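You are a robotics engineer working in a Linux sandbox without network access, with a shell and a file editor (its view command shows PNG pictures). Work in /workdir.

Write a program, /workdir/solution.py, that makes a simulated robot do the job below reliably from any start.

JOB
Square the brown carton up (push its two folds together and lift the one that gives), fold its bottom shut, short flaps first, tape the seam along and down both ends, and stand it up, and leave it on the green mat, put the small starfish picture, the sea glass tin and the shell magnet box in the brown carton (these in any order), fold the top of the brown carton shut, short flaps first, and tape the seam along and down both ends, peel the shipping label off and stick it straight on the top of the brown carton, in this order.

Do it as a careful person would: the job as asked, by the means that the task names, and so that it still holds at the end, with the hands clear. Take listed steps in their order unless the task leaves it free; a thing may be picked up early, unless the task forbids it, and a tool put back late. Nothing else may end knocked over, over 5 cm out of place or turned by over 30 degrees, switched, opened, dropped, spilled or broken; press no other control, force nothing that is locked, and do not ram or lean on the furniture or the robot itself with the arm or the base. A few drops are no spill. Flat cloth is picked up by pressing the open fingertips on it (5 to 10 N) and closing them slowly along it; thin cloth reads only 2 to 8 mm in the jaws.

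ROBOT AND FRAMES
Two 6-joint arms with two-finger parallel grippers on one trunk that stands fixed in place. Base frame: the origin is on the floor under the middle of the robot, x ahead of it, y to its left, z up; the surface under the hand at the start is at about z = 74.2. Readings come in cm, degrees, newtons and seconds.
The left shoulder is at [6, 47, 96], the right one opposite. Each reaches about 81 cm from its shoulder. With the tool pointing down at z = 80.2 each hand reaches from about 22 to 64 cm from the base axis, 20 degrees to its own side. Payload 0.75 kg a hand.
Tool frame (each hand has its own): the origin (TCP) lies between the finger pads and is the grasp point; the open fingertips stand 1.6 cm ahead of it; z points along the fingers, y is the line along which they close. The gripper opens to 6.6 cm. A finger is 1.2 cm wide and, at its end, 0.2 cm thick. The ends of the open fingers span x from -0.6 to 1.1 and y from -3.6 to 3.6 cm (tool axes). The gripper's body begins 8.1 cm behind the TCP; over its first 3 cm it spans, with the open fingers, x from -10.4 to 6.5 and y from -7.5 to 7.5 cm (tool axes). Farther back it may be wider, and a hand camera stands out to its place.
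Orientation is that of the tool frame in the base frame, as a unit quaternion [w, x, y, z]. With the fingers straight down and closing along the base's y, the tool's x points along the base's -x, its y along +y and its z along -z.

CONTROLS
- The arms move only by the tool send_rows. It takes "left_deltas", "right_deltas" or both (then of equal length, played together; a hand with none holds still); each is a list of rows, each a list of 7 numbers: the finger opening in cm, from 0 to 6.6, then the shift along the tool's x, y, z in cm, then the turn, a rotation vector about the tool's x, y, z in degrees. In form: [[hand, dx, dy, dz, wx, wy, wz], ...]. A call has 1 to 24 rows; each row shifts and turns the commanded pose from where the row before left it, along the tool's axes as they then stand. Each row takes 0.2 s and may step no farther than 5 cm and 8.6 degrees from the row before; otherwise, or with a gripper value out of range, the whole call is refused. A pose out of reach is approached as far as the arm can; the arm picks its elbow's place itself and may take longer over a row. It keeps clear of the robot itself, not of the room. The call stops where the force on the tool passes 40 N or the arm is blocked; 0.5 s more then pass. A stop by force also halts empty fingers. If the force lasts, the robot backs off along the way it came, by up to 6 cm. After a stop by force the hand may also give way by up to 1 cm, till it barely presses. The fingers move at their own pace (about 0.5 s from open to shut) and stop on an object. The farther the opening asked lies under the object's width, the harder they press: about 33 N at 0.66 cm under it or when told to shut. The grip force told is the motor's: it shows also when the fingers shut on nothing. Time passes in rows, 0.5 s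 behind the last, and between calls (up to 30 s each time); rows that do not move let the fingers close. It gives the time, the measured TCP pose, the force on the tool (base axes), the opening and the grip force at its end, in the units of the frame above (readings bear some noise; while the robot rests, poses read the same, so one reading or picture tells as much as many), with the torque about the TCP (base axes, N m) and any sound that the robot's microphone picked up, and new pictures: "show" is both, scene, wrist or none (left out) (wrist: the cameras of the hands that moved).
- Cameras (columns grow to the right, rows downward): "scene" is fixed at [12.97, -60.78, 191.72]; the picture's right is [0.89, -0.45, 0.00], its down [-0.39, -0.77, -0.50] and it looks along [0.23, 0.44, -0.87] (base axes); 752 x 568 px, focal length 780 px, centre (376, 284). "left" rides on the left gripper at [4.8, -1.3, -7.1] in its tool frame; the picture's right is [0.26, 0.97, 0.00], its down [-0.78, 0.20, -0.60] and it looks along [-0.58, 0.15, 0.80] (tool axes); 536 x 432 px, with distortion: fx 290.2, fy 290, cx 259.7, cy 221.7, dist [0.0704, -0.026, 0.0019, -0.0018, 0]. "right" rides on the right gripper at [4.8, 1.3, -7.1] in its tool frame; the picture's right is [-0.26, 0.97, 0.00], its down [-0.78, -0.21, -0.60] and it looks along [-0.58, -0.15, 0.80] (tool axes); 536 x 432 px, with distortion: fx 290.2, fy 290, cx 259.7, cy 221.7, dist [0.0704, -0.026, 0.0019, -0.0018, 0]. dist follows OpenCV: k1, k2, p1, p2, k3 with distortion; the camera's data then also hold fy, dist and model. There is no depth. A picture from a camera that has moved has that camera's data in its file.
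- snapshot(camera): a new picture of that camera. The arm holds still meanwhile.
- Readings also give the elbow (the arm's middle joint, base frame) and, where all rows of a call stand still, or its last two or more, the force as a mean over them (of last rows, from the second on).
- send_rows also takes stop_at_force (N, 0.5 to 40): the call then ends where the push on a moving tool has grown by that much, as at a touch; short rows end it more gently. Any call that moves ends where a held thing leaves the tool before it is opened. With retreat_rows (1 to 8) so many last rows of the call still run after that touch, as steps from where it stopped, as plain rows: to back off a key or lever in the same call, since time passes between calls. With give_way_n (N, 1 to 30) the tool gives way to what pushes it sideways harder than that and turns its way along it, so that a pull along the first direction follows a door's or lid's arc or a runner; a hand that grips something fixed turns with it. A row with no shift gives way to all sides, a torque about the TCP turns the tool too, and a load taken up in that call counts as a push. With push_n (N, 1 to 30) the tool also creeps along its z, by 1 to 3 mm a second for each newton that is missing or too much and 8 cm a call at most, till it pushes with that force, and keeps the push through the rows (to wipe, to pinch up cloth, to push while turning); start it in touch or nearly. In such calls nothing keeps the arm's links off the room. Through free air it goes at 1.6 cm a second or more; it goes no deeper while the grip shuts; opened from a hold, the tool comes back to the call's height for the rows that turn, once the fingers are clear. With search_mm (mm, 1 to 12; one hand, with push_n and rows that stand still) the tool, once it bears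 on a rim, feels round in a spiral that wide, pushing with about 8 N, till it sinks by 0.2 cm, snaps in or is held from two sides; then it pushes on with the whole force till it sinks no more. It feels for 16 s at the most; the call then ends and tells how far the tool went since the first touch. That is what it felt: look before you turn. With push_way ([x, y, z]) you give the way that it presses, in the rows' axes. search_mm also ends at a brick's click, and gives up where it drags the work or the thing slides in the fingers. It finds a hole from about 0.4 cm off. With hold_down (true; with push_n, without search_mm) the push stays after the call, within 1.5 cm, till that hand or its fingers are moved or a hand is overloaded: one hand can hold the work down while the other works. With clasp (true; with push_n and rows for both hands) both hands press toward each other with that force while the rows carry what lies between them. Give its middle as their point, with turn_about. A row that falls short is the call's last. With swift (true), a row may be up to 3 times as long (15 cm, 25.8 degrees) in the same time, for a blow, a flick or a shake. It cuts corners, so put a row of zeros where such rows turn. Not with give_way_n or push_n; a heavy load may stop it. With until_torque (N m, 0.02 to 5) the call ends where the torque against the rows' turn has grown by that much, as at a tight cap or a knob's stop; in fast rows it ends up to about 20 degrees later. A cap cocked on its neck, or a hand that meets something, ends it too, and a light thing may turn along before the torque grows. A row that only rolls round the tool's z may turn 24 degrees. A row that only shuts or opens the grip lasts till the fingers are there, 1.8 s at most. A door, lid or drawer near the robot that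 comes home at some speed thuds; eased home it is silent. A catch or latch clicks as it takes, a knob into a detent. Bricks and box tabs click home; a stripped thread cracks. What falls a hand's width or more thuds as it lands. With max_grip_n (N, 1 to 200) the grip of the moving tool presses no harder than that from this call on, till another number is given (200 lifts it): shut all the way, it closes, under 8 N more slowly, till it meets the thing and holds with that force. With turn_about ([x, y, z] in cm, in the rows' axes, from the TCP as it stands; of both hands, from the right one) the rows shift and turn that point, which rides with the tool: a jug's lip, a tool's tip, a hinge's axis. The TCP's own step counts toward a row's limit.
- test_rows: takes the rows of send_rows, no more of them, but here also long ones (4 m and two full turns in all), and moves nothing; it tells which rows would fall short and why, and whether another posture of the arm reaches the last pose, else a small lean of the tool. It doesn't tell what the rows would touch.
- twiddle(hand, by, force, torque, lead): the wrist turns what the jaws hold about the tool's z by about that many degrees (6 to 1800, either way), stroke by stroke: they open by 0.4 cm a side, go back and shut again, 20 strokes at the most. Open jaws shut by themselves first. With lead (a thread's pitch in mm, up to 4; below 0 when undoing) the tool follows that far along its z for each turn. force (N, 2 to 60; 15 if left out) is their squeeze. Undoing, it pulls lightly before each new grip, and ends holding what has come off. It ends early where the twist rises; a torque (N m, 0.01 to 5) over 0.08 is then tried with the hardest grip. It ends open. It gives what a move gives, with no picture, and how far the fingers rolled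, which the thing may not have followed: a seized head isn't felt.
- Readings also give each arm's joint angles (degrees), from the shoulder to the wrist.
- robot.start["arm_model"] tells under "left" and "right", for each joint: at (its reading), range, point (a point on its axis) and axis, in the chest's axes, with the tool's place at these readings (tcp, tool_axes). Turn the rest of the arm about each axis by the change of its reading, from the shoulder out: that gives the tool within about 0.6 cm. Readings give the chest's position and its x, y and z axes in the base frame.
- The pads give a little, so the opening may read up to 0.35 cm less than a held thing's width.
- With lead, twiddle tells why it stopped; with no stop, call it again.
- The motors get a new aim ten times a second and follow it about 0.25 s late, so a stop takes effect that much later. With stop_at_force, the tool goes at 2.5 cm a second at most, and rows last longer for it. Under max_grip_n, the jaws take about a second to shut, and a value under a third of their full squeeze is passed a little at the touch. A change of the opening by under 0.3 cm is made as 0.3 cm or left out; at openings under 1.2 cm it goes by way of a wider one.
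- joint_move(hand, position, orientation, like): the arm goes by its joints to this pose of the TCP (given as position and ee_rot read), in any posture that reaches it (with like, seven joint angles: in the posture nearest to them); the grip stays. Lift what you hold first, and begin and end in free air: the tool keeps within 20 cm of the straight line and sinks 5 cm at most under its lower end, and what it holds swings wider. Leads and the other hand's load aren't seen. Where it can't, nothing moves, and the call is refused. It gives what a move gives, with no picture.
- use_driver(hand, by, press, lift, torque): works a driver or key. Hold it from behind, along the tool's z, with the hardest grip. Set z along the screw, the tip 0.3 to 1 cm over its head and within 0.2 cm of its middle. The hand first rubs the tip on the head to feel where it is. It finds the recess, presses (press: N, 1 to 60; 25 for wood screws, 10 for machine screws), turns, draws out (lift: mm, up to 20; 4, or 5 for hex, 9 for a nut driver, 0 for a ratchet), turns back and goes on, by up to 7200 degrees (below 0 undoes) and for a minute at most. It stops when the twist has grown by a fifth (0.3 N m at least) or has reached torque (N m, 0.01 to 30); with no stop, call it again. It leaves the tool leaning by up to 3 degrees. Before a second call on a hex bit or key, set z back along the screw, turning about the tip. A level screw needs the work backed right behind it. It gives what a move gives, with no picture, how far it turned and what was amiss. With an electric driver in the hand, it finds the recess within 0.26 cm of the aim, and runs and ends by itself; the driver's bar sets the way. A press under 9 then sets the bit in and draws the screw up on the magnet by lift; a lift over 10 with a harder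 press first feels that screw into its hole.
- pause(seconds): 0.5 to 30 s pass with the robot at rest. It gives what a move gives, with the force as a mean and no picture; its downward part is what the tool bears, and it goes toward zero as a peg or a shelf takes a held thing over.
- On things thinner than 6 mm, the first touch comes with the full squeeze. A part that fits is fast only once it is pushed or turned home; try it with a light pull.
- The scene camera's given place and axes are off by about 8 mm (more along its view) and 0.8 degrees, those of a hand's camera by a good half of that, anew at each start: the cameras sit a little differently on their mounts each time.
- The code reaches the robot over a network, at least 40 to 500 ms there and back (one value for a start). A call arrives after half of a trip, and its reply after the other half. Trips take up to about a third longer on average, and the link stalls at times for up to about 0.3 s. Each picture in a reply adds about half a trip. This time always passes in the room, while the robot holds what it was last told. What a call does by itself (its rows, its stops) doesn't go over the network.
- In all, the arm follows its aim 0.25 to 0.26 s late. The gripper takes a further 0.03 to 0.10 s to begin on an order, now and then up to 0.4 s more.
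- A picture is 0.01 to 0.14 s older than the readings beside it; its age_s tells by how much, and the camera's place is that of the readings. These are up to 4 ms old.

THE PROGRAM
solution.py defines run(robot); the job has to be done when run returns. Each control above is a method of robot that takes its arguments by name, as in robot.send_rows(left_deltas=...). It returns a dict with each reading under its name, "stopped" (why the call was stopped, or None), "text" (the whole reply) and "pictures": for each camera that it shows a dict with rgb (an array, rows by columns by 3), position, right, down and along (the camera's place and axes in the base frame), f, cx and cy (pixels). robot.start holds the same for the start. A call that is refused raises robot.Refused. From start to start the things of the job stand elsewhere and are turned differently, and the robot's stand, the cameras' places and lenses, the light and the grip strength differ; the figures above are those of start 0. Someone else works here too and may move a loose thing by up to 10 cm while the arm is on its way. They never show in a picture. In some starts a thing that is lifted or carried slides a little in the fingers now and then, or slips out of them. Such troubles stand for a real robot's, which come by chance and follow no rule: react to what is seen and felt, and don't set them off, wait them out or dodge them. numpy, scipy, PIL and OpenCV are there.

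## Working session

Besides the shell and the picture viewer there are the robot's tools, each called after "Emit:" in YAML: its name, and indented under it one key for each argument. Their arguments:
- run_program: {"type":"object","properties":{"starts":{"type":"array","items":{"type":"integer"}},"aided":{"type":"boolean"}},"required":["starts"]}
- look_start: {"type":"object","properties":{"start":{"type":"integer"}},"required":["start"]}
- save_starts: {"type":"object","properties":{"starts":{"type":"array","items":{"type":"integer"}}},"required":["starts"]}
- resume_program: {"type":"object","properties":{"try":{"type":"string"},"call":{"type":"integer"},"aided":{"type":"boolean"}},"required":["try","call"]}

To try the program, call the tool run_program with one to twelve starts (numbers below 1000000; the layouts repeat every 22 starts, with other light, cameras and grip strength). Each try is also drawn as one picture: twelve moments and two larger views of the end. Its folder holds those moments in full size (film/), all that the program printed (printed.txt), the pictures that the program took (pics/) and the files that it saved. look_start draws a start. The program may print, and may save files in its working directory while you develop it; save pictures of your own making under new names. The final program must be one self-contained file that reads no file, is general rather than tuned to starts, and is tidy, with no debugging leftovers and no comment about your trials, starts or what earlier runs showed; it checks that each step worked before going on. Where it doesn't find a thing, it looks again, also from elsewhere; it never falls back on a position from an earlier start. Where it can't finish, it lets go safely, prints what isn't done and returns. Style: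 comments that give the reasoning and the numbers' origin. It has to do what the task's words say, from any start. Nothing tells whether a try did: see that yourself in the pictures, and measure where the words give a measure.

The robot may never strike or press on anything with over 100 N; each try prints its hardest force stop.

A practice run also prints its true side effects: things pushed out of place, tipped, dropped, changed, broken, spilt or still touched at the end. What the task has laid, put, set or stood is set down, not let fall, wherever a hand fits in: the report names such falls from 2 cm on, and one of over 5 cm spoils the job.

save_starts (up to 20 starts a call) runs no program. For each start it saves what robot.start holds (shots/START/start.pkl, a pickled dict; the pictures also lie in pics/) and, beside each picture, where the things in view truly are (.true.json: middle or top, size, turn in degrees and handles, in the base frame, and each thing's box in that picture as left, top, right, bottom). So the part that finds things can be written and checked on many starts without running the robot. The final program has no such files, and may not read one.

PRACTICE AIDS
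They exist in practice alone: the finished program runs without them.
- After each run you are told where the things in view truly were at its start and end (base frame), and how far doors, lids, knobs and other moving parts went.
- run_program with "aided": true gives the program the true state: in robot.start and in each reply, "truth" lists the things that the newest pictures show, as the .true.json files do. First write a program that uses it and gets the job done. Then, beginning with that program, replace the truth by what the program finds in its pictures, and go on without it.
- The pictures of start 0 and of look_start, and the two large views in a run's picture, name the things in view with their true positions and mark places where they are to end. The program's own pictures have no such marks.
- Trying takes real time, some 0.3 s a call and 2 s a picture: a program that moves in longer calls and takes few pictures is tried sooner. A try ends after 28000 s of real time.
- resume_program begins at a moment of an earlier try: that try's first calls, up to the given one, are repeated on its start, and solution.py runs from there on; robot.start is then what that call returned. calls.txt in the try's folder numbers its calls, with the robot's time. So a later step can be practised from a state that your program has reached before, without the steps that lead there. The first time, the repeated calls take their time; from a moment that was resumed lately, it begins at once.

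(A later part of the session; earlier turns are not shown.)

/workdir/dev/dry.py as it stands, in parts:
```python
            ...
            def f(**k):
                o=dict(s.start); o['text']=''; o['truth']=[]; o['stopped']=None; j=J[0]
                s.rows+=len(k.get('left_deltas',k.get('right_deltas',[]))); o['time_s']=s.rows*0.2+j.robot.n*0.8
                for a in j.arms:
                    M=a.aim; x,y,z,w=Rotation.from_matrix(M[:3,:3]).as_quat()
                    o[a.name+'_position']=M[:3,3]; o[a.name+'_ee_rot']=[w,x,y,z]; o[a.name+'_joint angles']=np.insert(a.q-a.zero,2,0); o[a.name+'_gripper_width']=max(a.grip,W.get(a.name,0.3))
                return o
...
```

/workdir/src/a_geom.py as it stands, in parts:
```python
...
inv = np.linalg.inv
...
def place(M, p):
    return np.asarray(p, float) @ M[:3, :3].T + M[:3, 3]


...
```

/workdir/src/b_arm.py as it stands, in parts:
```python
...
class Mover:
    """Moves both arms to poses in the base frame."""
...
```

```bash
cd /workdir; cat src/f_sight.py src/g_square.py
```

```text
# ----------------------------------------------------------------------------
# Looking: where the mat, the carton and the loose things are.
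# ----------------------------------------------------------------------------
# What the arms keep off without looking: all that lies low on the table, and the leaflet,
# a tent 27 cm high whose front leans back by 20 degrees from behind the mat.
LOW_THINGS = (pose((55, 0, TABLE)), vec(38, 70, 6))
LEAFLET = (pose((61.5, -10, TABLE), rot(Y, 20)) @ pose((12, 0, 14)), vec(12, 32, 14))
GRID = slab(range(-14, 15, 2), range(-20, 21, 2), MAT)


class Sight(Mover):
    def __init__(self, robot):
        super().__init__(robot)
        self.scene = self.scene_as_told = View(robot.start["pictures"]["scene"]).pose
        self.mat = self.carton = None
        self.places = {}  # {kind: pose} of what lies on the table
        self.sightings = []  # of the mat's grid
        self.clutter = False  # scene pixels that have the carton's colour but are not the carton

    def things(self, but=None):
        return [LEAFLET] + [(M @ B, half) for kind, M in self.places.items() if kind is not but for B, half in kind.boxes]

    def obstacles(self):
        return [LOW_THINGS] + self.things() + ([self.carton.bounds()] if self.carton else [])

    def look(self, arm=None):
        """A picture from a hand's camera, or else from the scene camera."""
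        name = arm.name if arm else "scene"
        self.take(self.robot.pause(seconds=0.5))
        view = View(self.robot.snapshot(camera=name)["pictures"][name])
        if arm:
            view.pose = arm.read @ arm.mount
            view.hide(arm.shape()[:2] + self.other(arm).shape())
        else:
            view.pose = self.scene
            view.hide(self.left.shape() + self.right.shape())
            view.clear *= np.logical_not(self.clutter & (view.card > 0.2))
        return view

    def find_mat(self):
        """The mat and the flat carton, as the scene camera tells them before it is calibrated."""
        for posture in (PARK, PARK + vec(-30, -25, 0, 0, 0, 0)):
            for arm in self.arms:
                self.travel(arm, posture)
            view = self.look()
            mat, _ = view.search(GREEN_MAT, (45, 0), 25, GREEN_MAT.turns, 0.5)
            flat, _ = view.search(FLAT_CARTON, mat, 18, FLAT_CARTON.turns, 0.5)

            def parts(p):
                return GREEN_MAT.at(level_pose(*p[:3])) + Carton("lying", *p[3:], skew=2).parts()

            fit, agreement = view.match([view.green, view.card], parts, (*mat, *flat), (2, 2, 4) * 2)
            if agreement > 0.8:
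                self.mat, self.carton = level_pose(*fit[:3]), Carton("lying", *fit[3:], skew=2)
                carton = cv2.dilate(view.paint(self.carton.parts()), np.ones((13, 13))) > 0
                self.clutter = cv2.dilate(np.uint8((view.card > 0.2) & ~carton), np.ones((3, 3))) > 0
                return
        raise Trouble("the mat with the flat carton was not found")

    def grid_views(self, arm):
        """Joint angles from which the hand's camera sees much of the grid, each unlike those before."""
        rng, boxes, (M, half), views = np.random.default_rng(len(self.sightings)), self.obstacles(), self.carton.bounds(), []
        spots = place(self.mat, GRID)
        spots = spots[(np.abs(place(inv(M), spots)) > half + 0.5).any(1)]
        for _ in range(1500):
            way = rot_exp((*rng.normal(size=2) * 22, 0)) @ -Z
            R = axes(way, x=rng.normal(size=3)) @ rot(X, -12)  # the fingers hide the lower part of the picture
            camera = pose(rng.choice(spots) - way * rng.uniform(22, 32), R)
            Q, margin = arm.follow(arm.ik(camera @ inv(arm.mount))[0][rng.integers(2)], [camera @ inv(arm.mount)])
            if margin > 8 and way[2] < -0.75 and arm.clearance(Q, boxes, self.other(arm))[0] > 3:
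                x, y, z = place(inv(camera), spots).T
                rays = spots + np.linspace(0, 1, 25)[:, None, None] * (camera[:3, 3] - spots)
                hidden = (np.abs(place(inv(M), rays)) < half).all(2).any(0)
                views.append((Q[0], ((abs(x) < 0.8 * z) & (abs(y + 0.3 * z) < 0.4 * z) & ~hidden).sum()))
        taken = [motors + arm.zero for a, motors, *_ in self.sightings if a is arm]
        for _ in range(min(10, len(views))):
            q, _ = max(views, key=lambda v: v[1] * min([norm(v[0] - t) for t in taken] + [130]))
            taken.append(q)
            yield q

    def calibrate(self, wanted):
        """Take so many more pictures of the grid with each hand, then set arms and scene camera by them."""
        for arm in self.arms:
            self.park(self.other(arm))
            enough = len(self.sightings) + wanted
            for q in self.grid_views(arm):
                self.travel(arm, q, grip=6.6)
                grid = read_grid(self.look(arm), self.mat, self.carton)
                self.sightings += [(arm, arm.motors, *grid)] if grid else []
                if len(self.sightings) == enough:
                    break
        self.park(*self.arms)
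        if not self.sightings:
            raise Trouble("the mat's grid could not be read")
        zeros = [arm.zero for arm in self.arms]
        self.mat, self.sightings = calibrate(self.arms, self.sightings, self.mat)
        for arm, zero in zip(self.arms, zeros):
            arm.q = arm.q + arm.zero - zero
        self.scene = self.scene_as_told
        view, carton = self.look(), self.carton

        def camera(p):
            return self.scene @ pose(p[:3], rot_exp(p[3:6]))

        def parts(p):  # moving the things the other way is the same as moving the camera
            things = GREEN_MAT.at(self.mat) + carton.changed(p[6:]).parts()
            return [(place(self.scene @ inv(camera(p)), corners), number) for corners, number in things]

        fit, _ = view.match([view.green, view.card], parts, np.zeros(10), (0.8, 0.8, 1.2, 0.8, 0.8, 0.8, 3, 3, 5, 0.5))
        self.scene, self.carton = camera(fit), carton.changed(fit[6:10])

    def find_carton(self, guess=None, skew=0.01, flaps=0.01):
        """Fit the carton to a scene picture; skew and flaps say how far those may be off the guess."""
        view, guess, best = self.look(), guess or self.carton, None
        spread = (4, 4, 10, skew) + (flaps,) * 4 * (flaps > 1)
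        # Someone may have moved it by 10 cm: where the fit is poor, begin from places round about.
        for x, y in [(0, 0)] + [(8 * cos(a), 8 * sin(a)) for a in range(0, 360, 60)]:
            start = guess.changed((x, y, 0, 0))
            fit, agreement = view.match([view.green, view.card], lambda p: GREEN_MAT.at(self.mat) + start.changed(p).parts(),
                                        np.zeros(len(spread)), spread, (16, 8, 4, 2, 1))
            if best is None or view.misfit < best[0]:
                best = view.misfit, agreement, start.changed(fit)
            if best[1] > 0.9:
                break
        if best[1] < 0.8:
            raise Trouble("the carton is not as it should be")
        before, self.carton = self.carton, best[2]
        return max(norm(vec(self.carton.x - before.x, self.carton.y - before.y)), abs(self.carton.turn - before.turn) / 5)

    def look_from(self, arm, spot, far):
        """Look at a spot with a hand's camera, as steeply as the arm allows."""
        options, boxes = [], self.obstacles()
        for tilt in (0, 15, 30, 45):
            for side in range(0, 360, 45 if tilt else 360):
                way = pointing(rot(Z, side) @ X, tilt, Y)[:, 2]
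                for turn in range(0, 360, 30):
                    M = pose(spot - far * way, axes(way, x=rot(Z, turn) @ X) @ rot(X, -15)) @ inv(arm.mount)
                    Q, margin = arm.posture([M])
                    if margin > 5 and arm.clearance(Q, boxes, self.other(arm))[0] > 2:
                        options.append(Q[0])
            if options:
                self.travel(arm, min(options, key=lambda q: np.abs((q - arm.q) * SWEEP).sum()), grip=6.6)
                return self.look(arm)
        return None

    def spot(self, view, kind, centre, reach):
        """Find a loose thing in a view.  The mat's edge and the other things could pass for it, so they are left out."""
        mat = (view.paint(GREEN_MAT.at(self.mat)) > 0) & (view.green > 0.3)
        hidden = cv2.dilate(np.uint8(mat), np.ones((9, 9))) > 0
        M = view.find(kind, centre, reach, hidden)
        if kind is GUN and M is not None:  # its parts lie at different heights, which the flat pattern ignores
            fit, _ = view.match([view.blue, view.orange], lambda p: GUN.at(M @ level_pose(*p)), (0, 0, 0), (1, 1, 4), (4, 2, 1))
            M = M @ level_pose(*fit)
        return M

    def survey(self, arm, kinds):
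        """Find things on an arm's side of the table, from several places if need be."""
        scores = {}
        for x, y, far in ((42, 35, 42), (58, 35, 42), (32, 35, 36), (48, 48, 36), (48, 22, 36), (65, 45, 36)):
            spot = vec(x, (y + 8 * (arm is self.right)) * arm.side, TABLE + 3)
            view = self.look_from(arm, spot, far)
            for kind in kinds if view else []:
                M = self.spot(view, kind, spot, 25)
                if M is not None and view.score > scores.get(kind, 0):
                    self.places[kind], scores[kind] = M, view.score
            if all(scores.get(kind, 0) > 0.65 for kind in kinds):
                return
        for kind in kinds:
            if kind not in scores:
                raise Trouble("the %s was not found" % kind.name)

    def reach_for(self, arm, kind, choose, grip):
        """Bring a hand over a loose thing and look again from there, as it may be moved meanwhile.

        choose gives the path for the thing's pose; its first pose has the thing in the hand's picture.
        """
        for _ in range(5):
            before = self.places[kind]
            path = choose(before)
            self.approach({arm: path}, grip)
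            M = self.spot(self.look(arm), kind, before[:2, 3], 12)
            if M is None:
                self.survey(arm, [kind])
                continue
            M = self.places[kind] = pose(M[:3, 3], before[:3, :3]) if kind is TIN else M
            if steps_between(M, before, 1.5, 8) == 1:
                return [M @ inv(before) @ P for P in path]
        raise Trouble("the %s could not be made out from close by" % kind.name)


# ----------------------------------------------------------------------------
# Squaring the carton up and standing it on its top flaps.
# ----------------------------------------------------------------------------
SPRUNG = 76  # the skew that the carton keeps by itself


class Squaring(Sight):
    def reach_for_carton(self, paths_for, grip, **loose):
        """Bring the hands to the paths for the carton; it may be moved meanwhile, so look again from there."""
        for _ in range(4):
            self.approach(paths_for(self.carton), grip)
            if self.find_carton(**loose) < 1.5:
                paths = paths_for(self.carton)
                self.go({arm: path[0] for arm, path in paths.items()}, 1)
                return paths
        raise Trouble("the carton does not stay in its place")

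    def squaring_paths(self, carton):
        """Fingertip poses, in a frame under the middle of the lower wall: the walls are 22 and 15 cm."""
        base = level_pose(carton.x, carton.y, carton.turn, MAT) @ pose(-X * HALF_SHORT * cos(carton.skew))

        def at(x, z, tilt):
            return base @ tip_at(vec(x, 0, z), pointing(X, tilt, -Y))

        def fold(angle, out=0.0):  # the right fold swings round the lower wall's right edge
            radius = np.interp(angle, (2, 10, 30), (15.3, 15.0, 14.4)) + out
            under = np.interp(angle, (30, 60), (0.4, 0))  # level with the fold, the fingertip may slip off over it
            return at(11 + radius * cos(angle), 0.4 - under + radius * sin(angle), np.interp(angle, (10, 45), (-25, -45)))

        first = carton.skew if carton.skew > 8 else 2
        # The left fingertip stands on the mat; its hand leans back before the left wall rises against it.
        left = [at(-13, 7, 30), at(-12.5, 1.5, 30), at(-12.3, 0, 30), at(-11.3, 0, 30)]
        right = [shifted(fold(first, 2), 6 * Z), shifted(fold(first, 1.5), Z), fold(first, 1.2), fold(first)]
        for angle in np.interp(range(7), (0, 1, 2, 6), (first + 8, first + 17, first + 27, 92)):
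            left.append(at(-11.2, 0, np.interp(angle, (50, 92), (30, 45))))
            right.append(fold(angle))
        # Let go at 90 degrees it would fall flat again.  Folded on to 130 it springs back to about 76.
        for angle in (6, 12, 20, 28, 37, 45, 30, 15, 5, 0):
            left.append(at(11 - 21.9 * cos(angle), 0.4 + 21.9 * sin(angle), 45 + angle / 4))
            right.append(at(10.7, 15, -45 - angle / 4))
        left += [at(-12.5, 2, 45), at(-15, 8, 45)]
        right += [at(14.7, 15.3, -45), at(20.7, 19, -45)]
        return {self.left: left, self.right: right}

    def slide_carton(self, goal):
        """Slide the flat or shut carton under two fingertips, which grip it better than the mat does."""
        def paths_for(carton):
            flat = carton.stance == "lying"
            top = level_pose(carton.x, carton.y, carton.turn, MAT + 0.9) if flat else shifted(carton.rim, CARD * Z)
            spots = ((-10, 0), (11, 0)) if flat else ((-7, 4.5), (7, -4.5))  # beside the tape
            return {arm: [top @ tip_at(vec(*spot, z), pointing(X, tilt, -Y)) for z in (7, 2, 0)]
                    for arm, spot, tilt in zip(self.arms, spots, (25, -20))}

        for force in (6, 9, 12):
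            if norm(vec(self.carton.x - goal.x, self.carton.y - goal.y)) < 1.2 and abs(self.carton.turn - goal.turn) < 4:
                break
            paths = self.reach_for_carton(paths_for, 0)
            start, push = self.carton, {arm: -force * Z for arm in self.arms}
            way = [paths_for(start.changed(share * vec(goal.x - start.x, goal.y - start.y, goal.turn - start.turn, 0)))
                   for share in (0.25, 0.5, 0.75, 1)]
            self.go({arm: path[1:] for arm, path in paths.items()}, 1)
            self.press(push)
            self.go({arm: [paths[arm][2] for paths in way] for arm in self.arms}, 1, 2)
            self.go({arm: path[1::-1] for arm, path in way[-1].items()}, 1, push={arm: 0 * Z for arm in self.arms})
            self.find_carton(goal)

    def squaring_place(self):
        """Where both hands have the most room: mostly aslant, with the right fold beside the gun's slim handle."""
        def room(carton):
            paths = [(arm, path[1:18:2]) for arm, path in self.squaring_paths(carton).items()]
            paths.append((self.left, self.standing_path(carton.squared(SPRUNG))))
            return min(arm.room(path, self.things()) for arm, path in paths)

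        places = [self.carton.but(x=x, y=y, turn=turn) for x, turn in ((37, -120), (38.5, -115), (41, -110))
                  for y in (-10, -8.5, -11.5, -7, -13)]
        return max(places, key=lambda carton: min(room(carton), 2))

    def square_up(self):
        left, right = self.arms
        for force in (22, 27, 30):
            if self.carton.skew < 8:
                self.slide_carton(self.squaring_place())
            paths = self.reach_for_carton(self.squaring_paths, 0)
            along = self.carton.frame[:3, 0] * (force if self.carton.skew < 12 else 3)

            def run(first, last, step, **options):
                self.go({arm: path[first:last + 1] for arm, path in paths.items()}, step, **options)

            run(1, 1, 1)
            self.settle(left, right)
            run(2, 2, 0.4, push={left: -4 * Z})
            self.settle(right)
            run(3, 3, 0.4)
            # Nearly flat, the carton only starts to open under about 20 N; lifted without that it tips as a plank.
            self.press({left: along - 4 * Z, right: -along})
            run(4, 4, 0.4)
            run(5, 6, 0.7, push={left: along / 10 - 2 * Z, right: -along / 10})
            run(7, 10, 0.7, push={left: 0 * Z, right: 0 * Z})
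            run(11, 22, 0.7)
            self.carton = self.carton.squared(SPRUNG)
            self.park(right, left)
            self.find_carton(skew=30)
            if self.carton.skew > 60:
                return
        raise Trouble("the carton did not square up")

    def taping_place(self, stance):
        """Where the right arm reaches along the whole seam with the gun: across its line of reach."""
        return Carton(stance, max(40, self.mat[0, 3] - 4), -4, -52)

    def standing_path(self, carton):
        goal = self.taping_place("on flaps")
        at = vec(HALF_SHORT * cos(carton.skew) - 6.5, HALF_SHORT * sin(carton.skew) + CARD / 2, HALF_WALL + FLAP - 2)
        R = axes((sin(20), 0, -cos(20)), x=-X)  # this slant keeps the forearm's roll in range
        # The hand comes in sloping by 12 degrees, which keeps the wrist off the robot's platform.
        reach = [carton.frame @ pose(at + back * Z, rot(X, -12) @ R) for back in (5, 0)]
        # The carton hangs from the flap's crease and droops, so it is carried high until it is upright.
        return reach + [shifted(blend(carton.frame, goal.frame, share), lift * Z) @ pose(at, R) for share, lift in
                        ((0, 7), (0.2, 11), (0.4, 11), (0.6, 10), (0.8, 8), (1, 5), (1, 1.5), (1, -0.2))]

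    def stand_on_top_flaps(self):
        """Take the upper bottom flap between the left fingers and swing the carton upright under it."""
        left = self.left
        for _ in range(3):
            path = self.reach_for_carton(lambda carton: {left: self.standing_path(carton)}, 4, skew=5)[left]
            self.go({left: path[1]}, 1)
            self.settle(left)
            self.set_grip(0, left, max_grip_n=200)
            if left.width > 0.12:
                break
            self.set_grip(4, left)
            self.go({left: path[0]})
        else:
            raise Trouble("the carton's flap could not be gripped")
        self.go({left: path[2:-1]}, 2, 5)
        self.settle(left)
        self.go({left: path[-1]}, 0.5)
        self.set_grip(4, left)
        self.go({left: left.aim @ pose(-7 * Z)})
        self.carton = self.taping_place("on flaps").but(skew=self.carton.skew)
        self.park(left)
        self.find_carton(skew=8)
```

```bash
cd /workdir; cat src/h_close.py src/i_turn.py
```

```text
# ----------------------------------------------------------------------------
# Folding an end of the carton shut and taping it.  Poses are in the frame of the
# rim: x along the seam, toward the right arm's end, and z up.
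# ----------------------------------------------------------------------------
ROLLER = vec(14.15, -5.1, 76.9)  # in the gun's frame; its radius is 1.2
# Gripped at the root of the handle, by its centre of weight, the gun does not swivel in the fingers.
GUN_GRIP = pose((-3.5, -1.7, 76.6), pointing(X, 10, X))
GUN_BALLS = np.array([(3.9, 0.8, 76.9, 6.3), (*ROLLER, 2.8), (10, -3, 76.9, 3.5)] + [(x, -1.7, 76.9, 2) for x in (-8, -11, -14)])


class Closing(Squaring):
    def short_flap_pose(self, carton, arm, angle, gap=0.0, skew=90):
        """The outer fingertip on a short flap that stands at this angle, with the fingers so far apart."""
        along, inward = vec(cos(skew), sin(skew), 0) * arm.side, vec(sin(skew), -cos(skew), 0) * arm.side
        hinge = -arm.side * HALF_LONG * X - 2.3 * along - 0.4 * Z
        radius, tilt = np.interp(angle, (40, 90), (6.1, 4.5)), np.interp(angle, (0, 40, 70, 110), (3, 8, 20, 12))
        tip = hinge + radius * (Z * cos(angle) + inward * sin(angle)) + 0.3 * (Z * sin(angle) - inward * cos(angle))
        # Off the middle and leaning 22 degrees along the flap, the hand's body stays clear of both long flaps.
        R = axes(pointing(inward, tilt, along)[:, 2] - along * sin(22), x=along)
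        return carton.rim @ tip_at(tip + gap / 2 * (inward * cos(tilt) + Z * sin(tilt)), R)

    def from_both_sides(self, force):
        """A force of the left hand, in the carton's axes, and its mirror image for the right hand."""
        return {arm: self.carton.frame[:3, :3] @ (vec(arm.side, arm.side, 1) * force) for arm in self.arms}

    def pull_square(self):
        """Pinch both short flaps and pull the carton square, to its place for taping; folded in, they keep it square."""
        def paths_for(carton):
            states = [(0, CARD), (11, 0.7), (22, 1), (32, 1.4), (42, 1.7), (46, 3.2), (60, 3.2), (75, 3.2)]
            pinch = {arm: self.short_flap_pose(carton, arm, 0, CARD, carton.skew) for arm in self.arms}
            return {arm: [shifted(pinch[arm], 4.5 * Z), pinch[arm]] + [self.short_flap_pose(goal, arm, *state) for state in states]
                    for arm in self.arms}

        goal = self.taping_place(self.carton.stance)
        paths = self.reach_for_carton(paths_for, 4.5)
        self.go({arm: path[1] for arm, path in paths.items()}, 1)
        self.settle(*self.arms)
        self.set_grip(0, *self.arms, max_grip_n=8)
        self.go({arm: path[2] for arm, path in paths.items()}, 1, 2)
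        # The hands stay upright, so the fingers have to part as the flaps lean over between them.
        for grip, part, force in ((0, np.s_[3:5], (3, 0, -1)), (1.4, np.s_[5:7], (4, 0, -2)), (3.2, np.s_[7:], (1, 0, -5))):
            self.left.grip = self.right.grip = grip
            self.go({arm: path[part] for arm, path in paths.items()}, 0.6, push=self.from_both_sides(force))
        self.carton = goal.but(flaps=(75, 75, *self.carton.flaps[2:]))

    def fold_short_flaps(self):
        """A flap springs back by about 55 degrees, and the long flaps jam on it unless it rests near 90."""
        def paths_for(carton):
            first = min(carton.flaps[:2])
            paths = {arm: [self.short_flap_pose(carton, arm, angle) for angle in np.linspace(min(first - 20, 40), 80, 8)]
                     for arm in self.arms}
            return {arm: [shifted(path[0], 4.5 * Z)] + path for arm, path in paths.items()}

        if max(self.carton.flaps[:2]) < 30:
            self.pull_square()
        else:
            self.go({arm: path[1:] for arm, path in self.reach_for_carton(paths_for, 0).items()}, 0.7)

        def fold(angles, step, force):
            self.go({arm: [self.short_flap_pose(self.carton, arm, a) for a in angles] for arm in self.arms}, step,
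                    push=self.from_both_sides(force))

        self.left.grip = self.right.grip = 0
        fold((85, 95), 0.6, (0, 0, -5))
        fold((110, 125, 140), 0.5, (-5, 0, -4))
        self.settle(*self.arms, within=0.3)
        self.take(self.robot.pause(seconds=15))  # a crease gives way slowly
        fold((125, 110, 90, 65, 40), 1, (0, 0, 0))
        self.go({arm: shifted(arm.aim, 6 * Z) for arm in self.arms})
        self.carton = self.carton.but(flaps=(85, 85, *self.carton.flaps[2:]))

    def long_flap_pose(self, carton, arm, angle, back=0.5):
        inward = -arm.side * Y
        back += np.interp(angle, (-75, -15), (2, 0))  # the edge of a spread flap rides on the finger's shank
        tip = -inward * HALF_SHORT + 5.5 * (Z * cos(angle) + inward * sin(angle)) + back * (Z * sin(angle) - inward * cos(angle))
        toward = rot(Z, 60) @ inward if arm is self.left else inward  # the left arm comes from the carton's end
        return carton.rim @ tip_at(tip, pointing(toward, np.interp(angle, (0, 90), (45, 40)), -arm.side * Z))

    def fold_long_flaps(self):
        """Both at once, so that the pushes cancel.  False if they jam on a short flap."""
        def paths_for(carton):
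            first = min(carton.flaps[2:])
            return {arm: [self.long_flap_pose(carton, arm, first, 3)]
                    + [self.long_flap_pose(carton, arm, a) for a in (first, first / 2 + 5, 22, 35, 50, 65, 78, 90)]
                    for arm in self.arms}

        paths = self.reach_for_carton(paths_for, 0)
        self.go({arm: path[1:5] for arm, path in paths.items()}, 0.5, push=self.from_both_sides((0, -4, -1)))
        if (self.right.lag() - self.left.lag()) @ self.carton.frame[:3, 1] > 2.2:
            self.go({arm: path[3::-1] for arm, path in paths.items()}, 1, push=self.from_both_sides((0, 0, 0)))
            return False
        self.go({arm: path[5:] for arm, path in paths.items()}, 0.5, push=self.from_both_sides((0, 0, -5)))
        self.carton = self.carton.but(flaps=(90,) * 4)
        return True

    def fold_shut(self):
        """Ends with the left hand holding both long flaps down, one fingertip on each."""
        left, right = self.arms
        for _ in range(3):
            self.fold_short_flaps()
            if self.fold_long_flaps():
                break
        else:
            raise Trouble("the flaps jam")
        self.press({right: -7 * Z})
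        self.find_carton()
        rim = self.carton.rim
        self.go({left: shifted(left.aim, rim[:3, :3] @ vec(0, 3, 9))}, 1.5, push={left: 0 * Z})
        # Its flap has sprung up to 40 degrees; the outer fingertip takes it down again.
        path = [rim @ tip_at(vec(-7.5, y, z), pointing(X, 45, -Z)) for y, z in ((1.2, 8), (1.2, 3), (0.3, 1.5), (0, 0.4))]
        left.grip = 6.6
        self.go({left: path[0]})
        self.settle(left)
        self.go({left: path[1]}, 0.7)
        # 20 N, at a friction of 0.3, keep the carton from sliding under the roller and the tape's pull.
        self.go({left: path[2:]}, 0.4, push={left: -20 * Z})
        self.go({right: shifted(right.aim, rim[:3, :3] @ vec(0, -4, 5))}, 1.5, push={right: 0 * Z})

    def hold_gun(self, grip):
        """Tell the right arm what it holds: grip is the tool's pose in the gun's frame, or None."""
        right, self.gun_grip = self.right, grip
        if grip is None:
            right.load, right.point, right.weight = np.zeros((0, 4)), TIP, 0.0
        else:
            right.load = np.column_stack([place(inv(grip), GUN_BALLS[:, :3]), GUN_BALLS[:, 3]])
            right.point, right.weight, right.balance = place(inv(grip), ROLLER), 4.0, place(inv(grip), (2, -0.5, 76.9))

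    def take_gun(self):
        right = self.right

        def choose(M):
            # The camera sees nothing beyond its own side of the hand, so the hand looks from a tipped pose.
            path = [pose((-2, -1.7, 91), pointing(X, 32, X)), shifted(GUN_GRIP, 7 * Z), shifted(GUN_GRIP, 3 * Z), GUN_GRIP]
            # The wrist may be at the end of its turn here; a gun gripped a little askew lines itself up.
            pivot = pose(GUN_GRIP[:3, 3])
            options = [[M @ pivot @ level_pose(0, 0, turn) @ inv(pivot) @ P for P in path] for turn in (0, 4, -4, 8, -8, 12, -12)]
            return max(options, key=lambda path: min(right.posture(path)[1], 4))

        for _ in range(3):
            poses = self.reach_for(right, GUN, choose, 5)
            self.go({right: poses[1:3]}, 1.5)
            self.settle(right)
            self.go({right: poses[3]}, 0.7)
            self.settle(right)
            self.set_grip(0, right, max_grip_n=200)
            if 1.6 < right.width < 2.7:
                del self.places[GUN]
                self.gun_home = poses[3] @ inv(GUN_GRIP)
                self.hold_gun(inv(self.gun_home) @ shifted(right.aim, -Z * right.lag()[2]))
                self.nudge(right, 14 * Z, 1.5)
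                return
            self.set_grip(5, right)
            self.go({right: poses[1]})
        raise Trouble("the tape gun could not be gripped")

    def put_gun_back(self):
        right = self.right
        down = self.gun_home @ self.gun_grip
        self.approach({right: [shifted(down, 10 * Z), down]}, 0)
        self.go({right: shifted(down, 1.5 * Z)}, 1)
        self.settle(right)
        self.go({right: down}, 0.4)
        self.hold_gun(None)
        self.set_grip(5, right)
        self.nudge(right, 9 * Z, 1.5)
        self.places[GUN] = self.gun_home

    def gun_pose(self, x, z, lean):
        """The tool's pose for the roller at x, z over the seam, and the gun leaning toward +x by so much."""
        R = rot(Y, lean) @ np.column_stack([-Z, X, -Y])
        return self.carton.rim @ pose(vec(x, 0, z) - R @ ROLLER, R) @ self.gun_grip

    def tape_seam(self):
        """Tape sticks only where the roller bears on it: up one end, along the top and down the other end."""
        left, right = self.arms
        end, top = HALF_LONG + CARD + 1.2, CARD + 1.2  # of the roller's axis
        self.approach({right: [self.gun_pose(*p) for p in ((17, 4, 45), (end, -6, 45), (end, top, 0), (-end, top, -30), (-end, -6, -65), (-24, -4, -25))]}, 0)
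        self.find_carton()
        self.look(right)
        rim = self.carton.rim

        def roll(points, push):
            self.go({right: [self.gun_pose(*p) for p in points]}, 0.45, 4, push={right: rim[:3, :3] @ vec(push[0], 0, push[1])})

        def touch(x, z, lean, way):
            self.go({right: self.gun_pose(x, z, lean)}, 1, 5)
            self.settle(right)
            gone = self.feel(right, rim[:3, :3] @ way, 4)
            if gone is None:
                raise Trouble("the roller did not meet the carton")
            return vec(x, 0, z) + gone * way

        self.heard = ""
        x = touch(end + 1.6, -5.5, 45, -X)[0]
        self.press({right: -5 * rim[:3, 0]})
        roll([(x, -4.5, 45)], (-5, 2))  # the tape pulls back with about 3 N as it comes off the roll
        roll([(x, 0, 45)], (-4, 3))
        roll([(x - 0.35, top - 0.35, 25)], (-3, -1))
        roll([(x - 1.2, top, 0), (x - 3, top, -15)], (-3, -6))
        roll([(1, top, -15)], (-2, -6))
        self.press({right: -6 * Z})

        # Half the seam is enough to keep the flaps shut.  The left hand makes way, and holds beside the tape.
        side = [rim @ tip_at(vec(x, y, z), pointing(unit((1, -1, 0)), 45, -Z)) for x, y, z in ((-6, 9, 7), (0, 5.5, 4), (0, 5.5, 0.4))]
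        self.go({left: shifted(left.aim, rim[:3, :3] @ vec(-4, 0, 6))}, 1, push={left: 0 * Z})
        left.grip = 0
        self.go({left: side[:2]})
        self.settle(left)
        self.go({left: side[2]}, 0.7)
        self.press({left: -16 * Z})
        self.find_carton()

        roll([(-5, top, -15), (1.2 - end, top, -35)], (-3, -6))
        roll([(0.35 - end, top - 0.35, -50)], (-1, -4))
        roll([(-end - 1, -0.5, -65)], (0, 0))
        x = touch(-end - 1, -0.6, -65, X)[0]
        roll([(x, -1.5, -65)], (5, -2))
        roll([(x, -6, -65)], (5, -3))
        # Tipped toward the blade and drawn away, the gun cuts the tape.
        roll([(x - 1, -6, -30)], (0, 0))
        for away in (4, 7, 10, 13):
            if "snap" not in self.heard:
                roll([(x - away, -6 + away / 5, -25)], (0, 0))
        self.go({right: self.gun_pose(x - 10, 7, -25), left: side[0]}, 1.5, push={left: 0 * Z})
        self.go({right: self.gun_pose(17, 7, 20)})
        if "rip" not in self.heard or "snap" not in self.heard:
            raise Trouble("the tape did not come off the roll, or was not cut")


# ----------------------------------------------------------------------------
# Turning the carton over and opening it wide.
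# ----------------------------------------------------------------------------
class Turning(Closing):
    def loading_place(self):
        """Between the arms, wholly on the mat, and within the left hand's reach from end to end."""
        return self.carton.but(x=max(38, self.mat[0, 3] - 6), y=2, turn=-85)

    def clasp_pose(self, frame, arm, pitch, out=0.0):
        """Both open fingertips on an end wall, below the tape, with the hand raised by pitch toward the frame's z.

        The hands are set off sideways against each other: whichever tips touch, three of them will.
        """
        inward, corner = arm.side * X, 0.85 * np.sign(pitch)  # a tipped finger touches with a corner of its end
        R = pointing(inward, 90 - pitch, Z)
        spot = -inward * (HALF_LONG + CARD + out) + vec(0, 1.65 * arm.side, corner - 2)
        return frame @ tip_at(spot - corner * R[:, 0], R)

    def turning_paths(self, carton, sense):
        """The hands come and go from above, and rock on their fingertips while they roll the carton."""
        def frame(roll, height):
            return level_pose(carton.x, carton.y, carton.turn, height) @ pose(R=rot(X, sense * roll)) @ pose(2 * Z)

        first, last = carton.frame[2, 3] - 2, carton.but(stance="on bottom").frame[2, 3] + 2
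        # 93 is high enough for the flaps to swing clear of the mat, and the hands of what lies beside it.
        states = [(0, first, 35, 2.5), (0, first, 35, 0), (0, 93, 30, 0)]
        states += [(roll, 93, 25 * cos(roll) * abs(cos(roll)), 0) for roll in range(15, 181, 15)]
        states += [(180, 87, -40, 0), (180, last + 1.5, -42, 0), (180, last, -42, 0), (180, last + 0.5, -42, 2.5)]
        paths = {arm: [self.clasp_pose(frame(roll, height), arm, pitch, out) for roll, height, pitch, out in states]
                 for arm in self.arms}
        return {arm: [shifted(path[0], 6 * Z)] + path + [shifted(path[-1], 10 * Z)] for arm, path in paths.items()}

    def turn_over(self):
        def paths_for(carton):
            options = [self.turning_paths(carton, sense) for sense in (1, -1)]
            return max(options, key=lambda paths: min(arm.room(path, self.things()) for arm, path in paths.items()))

        def run(part, step, turn=5, **options):
            self.go({arm: path[part] for arm, path in paths.items()}, step, turn, **options)

        self.slide_carton(self.loading_place())
        paths = self.reach_for_carton(paths_for, 6.6)
        run(1, 1.5)
        self.settle(*self.arms)
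        run(2, 0.5)
        self.press(self.from_both_sides((12, 0, 0)))
        run(np.s_[3:-3], 1.2)
        run(-3, 0.4)
        run(-2, 0.5, push=self.from_both_sides((0, 0, 0)))
        run(-1, 2)
        self.carton = self.carton.but(stance="on bottom", flaps=(0, 0, 0, 0))
        self.park(*self.arms)
        self.find_carton(flaps=5)

    def spread_long_flaps(self):
        """The hand's cameras need the room.  Both at once and from their middles, or the carton would slide or spin."""
        def paths_for(carton):
            def at(arm, angle, off=0.4, up=0.0):
                out = arm.side * Y
                tip = out * HALF_SHORT + 5.5 * (Z * cos(angle) + out * sin(angle)) + off * (Z * sin(angle) - out * cos(angle))
                toward = rot(Z, 35) @ X if arm is self.left else rot(Z, 15) @ -X
                return carton.rim @ tip_at(tip + up * Z, pointing(toward, 30, -toward))

            return {arm: [at(arm, 0, 2.5, 6), at(arm, 0, 2.5)] + [at(arm, angle) for angle in range(0, 121, 15)] for arm in self.arms}

        paths = self.reach_for_carton(paths_for, 0)
        self.go({arm: path[1:3] for arm, path in paths.items()}, 1)
        self.go({arm: path[3:6] for arm, path in paths.items()}, 0.5, push=self.from_both_sides((0, 3, -3)))
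        self.go({arm: path[6:] for arm, path in paths.items()}, 0.5, push=self.from_both_sides((0, -2, -5)))
        self.take(self.robot.pause(seconds=15))
        self.go({arm: path[-2:3:-1] + path[:1] for arm, path in paths.items()}, 1, push=self.from_both_sides((0, 0, 0)))
        self.carton = self.carton.but(flaps=(0, 0, -60, -60))
        self.park(*self.arms)
        self.find_carton(flaps=15)
```

```bash
cd /workdir; cat dev/harness.py dev/y1.py dev/dry.py dev/dry_a.py dev/mk.sh dev/lg2.sh dev/ck.py dev/v.py dev/mont.py dev/ed.py
```

```text
# ======================= DEV HARNESS =======================
import pickle, time, traceback, glob
np.set_printoptions(precision=1, suppress=True, linewidth=200)
def log(*a):
    with open('log.txt','a') as f: print(*a,file=f)
class Spy:
    def __init__(s,robot,n=0):
        s._r=robot; s.start=robot.start; s.Refused=robot.Refused; s.n=n; s.tr={}; s.job=None; s.quiet=False; s.last=None; s.seen(robot.start)
    def seen(s,o):
        s.fresh={t['name'].replace('brown carton ',''):t for t in o.get('truth',[])}; s.tr.update(s.fresh)
    def line(s):
        m='    T '+' '.join(''.join(w[0] for w in n.split()[:2])+':%.0f'%t['now'] for n,t in sorted(s.fresh.items()) if 'now' in t and abs(t['now'])>1.5 and n not in('right wall','back wall'))
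        c=s.fresh.get('brown carton')
        if c: m+=' C%s y%.0f t%.0f'%(c['centre'],c['yaw'],c['tilt'])
        if m!=s.last: log(m)
        s.last=m
    def __getattr__(s,name):
        def call(**kw):
            if name=='send_rows' and SHOW and not s.quiet and 'show' not in kw: kw['show']=SHOW
            o=getattr(s._r,name)(**kw); s.n+=1; s.seen(o)
            for l in o['text'].split('\n'):
                if l and not l.startswith(('left_','right_','chest','time','left joints','right joints','taken','stopped','stops so far')): log(s.n,'!!',l[:200])
            if o.get('stopped'): log(s.n,'STOP',o['stopped'][:130])
            if name=='send_rows' and not s.quiet:
                out=''
                for a in s.job.arms:
                    if a.name+'_deltas' in kw:
                        r=a.fk(np.delete(o[a.name+'_joint angles'],2)+a.zero); p=place(r,a.point)
                        out+=' %s%s e%s F%s g%.2g'%(a.name[0],np.round(p,1),np.round(p-place(a.aim,a.point),1),np.round(o[a.name+'_wrist_force']).astype(int),o[a.name+'_gripper_width'])
                log(s.n,out)
                if s.fresh: s.line()
            return o
        return call
SHOW=None
KINDS={k.name:k for k in list(globals().values()) if isinstance(k,Kind)}
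def flat(v):
    if isinstance(v,Kind): return '__kind:'+v.name
    if isinstance(v,dict): return {flat(k):flat(x) for k,x in v.items()}
    if isinstance(v,(list,tuple,set)): return type(v)(flat(x) for x in v)
    if hasattr(v,'__dict__') and type(v).__name__ in globals(): return {'__cls':type(v).__name__,'__id':id(v),**flat(v.__dict__)}
    return v
def unflat(v,seen):
    if isinstance(v,str) and v.startswith('__kind:'): return KINDS[v[7:]]
    if isinstance(v,dict) and '__cls' in v:
        if v['__id'] not in seen:
            o=seen[v['__id']]=object.__new__(globals()[v['__cls']]); o.__dict__.update({k:unflat(x,seen) for k,x in v.items() if not k.startswith('__')})
        return seen[v['__id']]
    if isinstance(v,dict): return {unflat(k,seen):unflat(x,seen) for k,x in v.items()}
    if isinstance(v,(list,tuple,set)): return type(v)(unflat(x,seen) for x in v)
    return v
def key(o): return 'ck_%s.pkl'%'_'.join('%.1f'%x for x in (*o['left_position'],*o['right_position']))
def state(j): return flat({k:v for k,v in j.__dict__.items() if k not in('robot','reply')})
def ckpt(j,name):
    pickle.dump((j.robot.n,j.reply['time_s'],name,j.robot.tr,state(j)),open('ck_%d.pkl'%j.robot.n,'wb')); log('==',name,'call',j.robot.n,'t %.0f'%j.reply['time_s'])
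def begin(robot,cls,ck=None):
    spy=Spy(robot)
    if 'scene' not in spy.start.get('pictures',{}): spy.start={**spy.start,'pictures':pickle.load(open('/workdir/shots/0/start.pkl','rb'))['pictures']}
    j=cls(spy); spy.job=j; j.at=None
    if ck:
        best=None
        for f in glob.glob('/workdir/runs/%s/ck_%d.pkl'%ck if isinstance(ck,tuple) else '/workdir/runs/%s_*/ck_*.pkl'%ck):
            c=pickle.load(open(f,'rb')); d=c[4]; e=np.abs(d['left']['motors']-j.left.motors).sum()+np.abs(d['right']['motors']-j.right.motors).sum()+abs(c[1]-robot.start['time_s'])
            if best is None or e<best[0]: best=e,f,c
        spy.n,_,name,t,d=best[2]; spy.tr={**t,**spy.tr}; j.__dict__.update(unflat(d,{})); j.at=name; j.scene_as_told=d.get('scene_as_told',j.scene); log('resumed',best[1],name,'%.1f'%best[0])
        for a in j.arms: a.__dict__.update({**Arm(a.name).__dict__,**a.__dict__})
    return j
def snap(j,c='scene'): j.robot.snapshot(camera=c); j.robot.line()
def hush(f):
    def g(s,*a,**k):
        q=s.robot.quiet; s.robot.quiet=True
        try: return f(s,*a,**k)
        finally: s.robot.quiet=q
    return g
for _n in ('travel','settle'): setattr(Mover,_n,hush(getattr(Mover,_n)))
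def after(cls,name,g):
    f=getattr(cls,name)
    def h(s,*a,**k):
        t=time.process_time()
        try: r=f(s,*a,**k)
        except Trouble as e: log('  ',name,'raised',e); raise
        g(s,r,time.process_time()-t,*a,**k); return r
    setattr(cls,name,h)
def true_carton(j):
    t=j.robot.tr; c=t.get('brown carton'); i=t.get('inside')
    if not i: return ''
    s=t['left wall']['now'] if 'left wall' in t else 0
    if j.carton.stance=='lying':
        p=vec(*c['centre'])+rot(Z,c['yaw'])@X*7.5*cos(s) if 'brown carton' in j.robot.fresh else vec(*i['top'])+rot(Z,i['yaw'])@vec(7.5*cos(s),4.24,0)
    else: p=vec(*c['centre'])+rot(Z,c['yaw']+(s if j.carton.stance=='on flaps' else -s))@X*7.6
    k=j.carton; return 'err [%.1f %.1f] turn %.1f skew %.0f'%(k.x-p[0],k.y-p[1],wrap(k.turn-(c or i)['yaw'],180),k.skew-s)+('' if 'brown carton' in j.robot.fresh else ' (stale)')
def show_carton(j,*a,**k):
    c=j.carton; log('   carton [%.1f %.1f] turn %.1f skew %.0f'%(c.x,c.y,c.turn,c.skew),np.round(c.flaps),true_carton(j),'agree %.2f'%MATCH[-1][0],'misfit %.0f'%MATCH[-1][1],'cpu %.1f'%a[1]); j.robot.line()
MATCH=[]
after(View,'match',lambda s,r,t,*a,**k: MATCH.append((r[1],s.misfit)))
after(Sight,'find_carton',show_carton); after(Sight,'find_mat',show_carton)
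def _cal(j,r,t,*a):
    m=j.robot.tr.get('green mat'); log('   calib',[sum(s[0] is a for s in j.sightings) for a in j.arms],'mat',j.mat[:2,3]-(m['top'][:2] if m else 0),'%.1f'%heading(j.mat[:,0]),j.left.zero,j.right.zero); show_carton(j,r,t)
after(Sight,'calibrate',_cal)
TRUE={'starfish picture':'small starfish picture','tape gun':'blue tape gun'}
def _spot(j,M,t,view,kind,*a):
    T=j.robot.tr.get(TRUE.get(kind.name,kind.name))
    if M is None: log('   spot',kind.name,'none %.2f'%view.score)
    else: log('   spot',kind.name,'%.2f'%view.score,M[:2,3],'%.0f'%heading(M[:,0]),*(['err',M[:2,3]-T['centre'][:2],'%.0f'%wrap(heading(M[:,0])-T['yaw']-90*(kind is LABEL))] if T else []))
after(Sight,'spot',_spot)
def _look(j,v,t,arm=None):
    with open('looks.pkl','ab') as f: pickle.dump((j.robot.n,arm.name if arm else 'scene',v.pose,np.packbits(v.clear>0),flat({k:x for k,x in j.__dict__.items() if k in('mat','carton','places','held')}),[(a.read,a.width,a.q_read) for a in j.arms],j.robot.fresh),f)
after(Sight,'look',_look)
def steps(j,todo,until=None):
    names=[n for n,_ in todo]
    try:
        for n,f in todo[names.index(j.at) if j.at else 0:]:
            ckpt(j,n)
            if n==until: break
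            f()
        else: ckpt(j,'end')
    except Exception: log(''.join(traceback.format_exc().splitlines(True)[-7:]))
def inspect(j,z=-3):
    for arm in j.arms:
        c=j.carton; eye=place(c.rim,vec(-arm.side*28,4*arm.side,9)); t=place(c.rim,vec(-arm.side*11,0,z)); best=[]
        for r in range(0,360,30):
            M=pose(eye,axes(t-eye,y=-Z)@rot(Z,r)@rot(X,-12))@inv(arm.mount); Q,m=arm.posture([M]); best.append((min(m,8)+min(3,arm.clearance(Q[:1],j.obstacles(),j.other(arm))[0])-abs(wrap(r))/100,Q[0]))
        j.travel(arm,max(best,key=lambda b:b[0])[1],grip=6.6); j.look(arm); j.park(arm)
def run(robot):
    j=begin(robot,Turning,CK); L,R=j.arms
    def start():
        for a in j.arms: j.anchor(a)
        j.find_mat(); j.calibrate(5)
    def survey(): j.survey(L,ITEMS+(LABEL,)); j.park(L); j.survey(R,(GUN,)); j.park(R)
    def back(): j.put_gun_back(); j.park(R,L); j.find_carton()
    def turn():
        if INSPECT: inspect(j)
        j.turn_over()
    steps(j,[('start',start),('survey',survey),('square',j.square_up),('stand',j.stand_on_top_flaps),('calib',lambda:j.calibrate(4)),
      ('fold',j.fold_shut),('gun',j.take_gun),('tape',j.tape_seam),('back',back),('turn',turn),('spread',j.spread_long_flaps),
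      ('fold2',j.fold_shut),('gun2',j.take_gun),('tape2',j.tape_seam),('back2',back)],UNTIL)
CK=None; UNTIL=None; INSPECT=False
# dry run of solution.py: perception replaced by expectations. usage: dry.py start [start...]
import runpy,pickle,sys,os,json,glob,time,numpy as np
os.chdir('/workdir/tmp')
S=runpy.run_path('/workdir/solution.py'); g=S['run'].__globals__; globals().update({k:v for k,v in g.items() if not k.startswith('__')})
def go(n):
    open('log.txt','w'); T={}
    for f in glob.glob(f'/workdir/shots/{n}/pics/*.true.json'): T.update({t['name']:t for t in json.load(open(f))['things']})
    class Fake:
        Refused=KeyError
        def __init__(s): s.start=pickle.load(open(f'/workdir/shots/{n}/start.pkl','rb')); s.start['truth']=[]; s.rows=0
        def __getattr__(s,name):
            def f(**k):
                o=dict(s.start); o['text']=''; o['truth']=[]; o['stopped']=None; j=J[0]
                s.rows+=len(k.get('left_deltas',k.get('right_deltas',[]))); o['time_s']=s.rows*0.2+j.robot.n*0.8
                for a in j.arms:
                    M=a.aim; x,y,z,w=Rotation.from_matrix(M[:3,:3]).as_quat()
                    o[a.name+'_position']=M[:3,3]; o[a.name+'_ee_rot']=[w,x,y,z]; o[a.name+'_joint angles']=np.insert(a.q-a.zero,2,0); o[a.name+'_gripper_width']=max(a.grip,W.get(a.name,0.3))
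                return o
            return f
    J=[]; W={}
    def begin_(*a,**k): J.append(begin(*a,**k)); return J[0]
    g['begin']=begin_
    def find_mat(s):
        t=T['brown carton inside']; c=vec(*t['top'])+rot(Z,t['yaw'])@vec(7.5,4.24,0); s.carton=Carton('lying',c[0],c[1],t['yaw'],2); s.mat=level_pose(*T['green mat']['top'][:2],0); s.park(*s.arms)
    def calib(s,w):
        for a in s.arms:
            s.park(s.other(a))
            if 'v' in os.environ.get('DRY',''):
                for q,_ in zip(s.grid_views(a),range(3)): s.travel(a,q)
        s.park(*s.arms)
    def find_carton(s,guess=None,**k): s.carton=guess or s.carton; return 0
    def spot(s,view,kind,*a):
        t=T.get(TRUE.get(kind.name,kind.name)) or ((lambda p:{'centre':p[:2],'yaw':p[2]})(json.load(open('/workdir/dev/guns.json'))[str(n)]) if kind is GUN else {'centre':[30,45],'yaw':0})
        view.score=1; W['left']={TIN:5.3,MAGNETS:4.9,PICTURE:5.1}.get(kind,0.3) if s.left.grip>6 and len(s.places)>3 else 0.3; W['right']=2.1 if kind is GUN else 0.3
        return level_pose(*t['centre'][:2],t['yaw']+90*(kind is LABEL))
    class V: score=1
    Sight.find_mat=find_mat; Sight.calibrate=calib; Sight.find_carton=find_carton; Sight.spot=spot; Sight.look=lambda s,a=None:V()
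    Mover.feel=lambda s,arm,way,reach,*a,**k:(s.go({arm:shifted(arm.aim,way*reach/2)}),reach/2)[1]
    for f in glob.glob('/workdir/dev/dry_*.py'): exec(open(f).read(),{**globals(),**locals()})
    least={}
    def play(s,tracks,*a,**k):
        import traceback
        st=[f.name for f in traceback.extract_stack() if f.filename.endswith('solution.py') and f.name not in('g','h','run','steps','<lambda>')]
        if 'travel' not in st:
            for arm,Q in tracks.items():
                Q=np.array(Q); m=min((Q-LOW).min(),(HIGH-Q).min(),min(5*arm.ik(arm.fk(q))[1] for q in Q)); c=arm.clearance(Q,s.things(),fingers=False).min(); kk=(st[0][:14],arm.name[0]); least[kk]=np.minimum(least.get(kk,(99,99)),(m,c))
        return PLAY(s,tracks,*a,**k)
    Mover.play=play; t0=time.time()
    S['run'](Fake()); L=open('log.txt').read()
    print(n,'%.0fs cpu'%(time.time()-t0),[l for l in L.split('\n') if l.startswith('==')][-1],' '.join('%s.%s:%.0f/%.1f'%(*k,*v) for k,v in least.items() if v[0]<float(os.environ.get('M',6)) or v[1]<float(os.environ.get('C',1))))
    if 'File "' in L: print(L[L.index('  File "'):][-700:])
PLAY=Mover.play
for n in sys.argv[1:]: go(int(n))
def _take(s,reply,f=Mover.__dict__.get('_t0') or Mover.take):
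    f(s,reply); s.heard='rip snap' if s.right.weight and s.carton and place(inv(s.carton.rim),place(s.right.aim,s.right.point))[0]<-21 else 'rip'
if '_t0' not in Mover.__dict__: Mover._t0=Mover.take
Mover.take=_take
#!/bin/bash
cd /workdir; cat src/[a-y]_*.py dev/harness.py "$@" > solution.py; python3 -m py_compile solution.py
#!/bin/bash
# like lg.sh with truth joined to the move line; no e[] for idle
W=${W:-200} /workdir/dev/lg.sh "$@" | awk '/^ T/{ $1=""; printf " |%s",$0; next}{printf "\n%s",$0} END{print ""}' | sed 's/ t90//; s/,86.6\]/]/; s/ \[[0-9 -]*\] err/ err/; s/ cpu.*[0-9] |/ |/; s/ cpu [0-9.]*$//' | grep -v '^ *~\|^ *\^'
exec(open('/workdir/dev/v.py').read())
exec(open('/workdir/dev/harness.py').read())
def load(run,call=None):
    f=sorted(glob.glob(f'/workdir/runs/{run}*/ck_{call or "*"}.pkl'),key=lambda s:int(s.split('_')[-1][:-4]))[-1]
    c=pickle.load(open(f,'rb')); cls=[v for v in globals().values() if isinstance(v,type) and issubclass(v,Mover)]; j=object.__new__(max(cls,key=lambda c:len(c.__mro__))); j.__dict__.update(unflat(c[4],{})); j.tr=c[3]; return j
import sys,json,pickle,glob,time,os
os.chdir('/workdir')
for f in sorted(glob.glob('src/[a-y]_*.py')): exec(compile(open(f).read(),f,'exec'))
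np.set_printoptions(precision=2, suppress=True, linewidth=200)
def pic(f):
    f=f.replace('.png',''); d=json.load(open(f+'.json')); d['rgb']=cv2.imread(f+'.png')[:,:,::-1].copy(); return d
def things(s): return {t['name']:t for t in json.load(open(f'shots/{s}/pics/000_scene.true.json'))['things']}
def overlay(v,parts,col=(255,0,255)):
    im=v.rgb.copy(); p=v.paint(parts); e=cv2.morphologyEx(p,cv2.MORPH_GRADIENT,np.ones((2,2)))>0; im[e]=col; return im
def mont(ims,cols,sc=1,out='tmp/m.png'):
    ims=[cv2.resize(i,None,fx=sc,fy=sc,interpolation=cv2.INTER_AREA if sc<1 else cv2.INTER_CUBIC) for i in ims]; h=max(i.shape[0] for i in ims); w=max(i.shape[1] for i in ims)
    M=np.zeros((h*((len(ims)+cols-1)//cols),w*cols,3),'u1')
    for k,i in enumerate(ims): M[k//cols*h:k//cols*h+i.shape[0],k%cols*w:k%cols*w+i.shape[1]]=i
    cv2.imwrite(out,M[:,:,::-1])
def flat_truth(T):
    t=T['brown carton inside']; R=rot(Z,t['yaw']); c=vec(*t['top'])+R@vec(7.5,4.24,0); return Carton('lying',c[0],c[1],t['yaw'],2)
import sys,numpy as np
from PIL import Image,ImageDraw
# mont.py out cols scale files...
out,cols,sc=sys.argv[1],int(sys.argv[2]),float(sys.argv[3])
ims=[]
for f in sys.argv[4:]:
    crop=None
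    if '@' in f: f,c=f.split('@'); crop=tuple(int(v) for v in c.split(','))
    im=Image.open(f).convert('RGB')
    if crop: im=im.crop(crop)
    im=im.resize((int(im.width*sc),int(im.height*sc)),Image.BICUBIC); ImageDraw.Draw(im).text((3,3),f.split('/')[-1],fill=(255,255,0)); ims.append(im)
w=max(i.width for i in ims); h=max(i.height for i in ims)
M=Image.new('RGB',(w*cols,h*((len(ims)+cols-1)//cols)))
for k,i in enumerate(ims): M.paste(i,(k%cols*w,k//cols*h))
M.save(out)
def edit(f,*pairs):
    s=open(f).read()
    for a,b in pairs:
        assert s.count(a)==1,(f,a,s.count(a)); s=s.replace(a,b)
    open(f,'w').write(s)
```

```bash
cd /workdir; cat > dev/dry_a.py <<'E'
def _take(s,reply,f=Mover.__dict__.get('_t0') or Mover.take):
    f(s,reply); s.heard+='rip snap' if s.right.weight and s.carton and place(inv(s.carton.rim),place(s.right.aim,s.right.point))[0]<-21 else 'rip'
if '_t0' not in Mover.__dict__: Mover._t0=Mover.take
Mover.take=_take
E
dev/mk.sh dev/y1.py && M=8 C=1.5 timeout 550 python3 dev/dry.py 0 9 15; cat dev/lg.sh
```

```text
0 18s cpu == end call 246 t 676 square_up.l:6/2.5 fold_shut.r:29/-0.8 take_gun.r:18/-4.1 tape_seam.r:11/-1.9 back.r:19/-4.6
9 17s cpu == end call 247 t 667 square_up.l:7/2.5 fold_shut.r:29/-0.8 take_gun.r:3/-2.0 tape_seam.r:11/-1.9 back.r:4/-3.4
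15 21s cpu == end call 246 t 675 square_up.l:3/0.9 fold_shut.l:6/4.6 take_gun.r:13/-2.0 tape_seam.r:10/-1.9 back.r:14/-3.4
#!/bin/bash
# compact log: lg.sh run [from-step] ; Q=1 drops move lines
D=$(ls -d /workdir/runs/$1* | head -1)
sed "s/'//g; s/: /:/g; s/, /,/g; s/  */ /g; s/\[ /[/g; s/ \]/]/g; s/-0\. /0 /g; s/-0\.\]/0]/g; s/\([0-9]\)\. /\1 /g; s/\([0-9]\)\.\]/\1]/g; s/\[0 0 0 0\] //" $D/log.txt | awk -v s="$2" -v e="$3" 's==""{p=1} $1=="=="&&$2==s{p=1} p; e!=""&&$1=="=="&&$2==e{exit}' | { if [ -n "$Q" ]; then grep -v '^[0-9]* [lr]\['; else cat; fi; } | cut -c1-${W:-170}
```

```bash
cd /workdir; ls runs | tail -4; ls runs/050_start15 | head -30; sed -i "s/^CK=.*/CK='050'; UNTIL='fold2'; INSPECT=True/" dev/y1.py; dev/mk.sh dev/y1.py
```

```text
048_start9
049_start15
049_start9
050_start15
calls.txt
ck_194.pkl
ck_235.pkl
ck_245.pkl
ck_301.pkl
film
film.png
log.txt
looks.pkl
pics
printed.txt
solution.py
```

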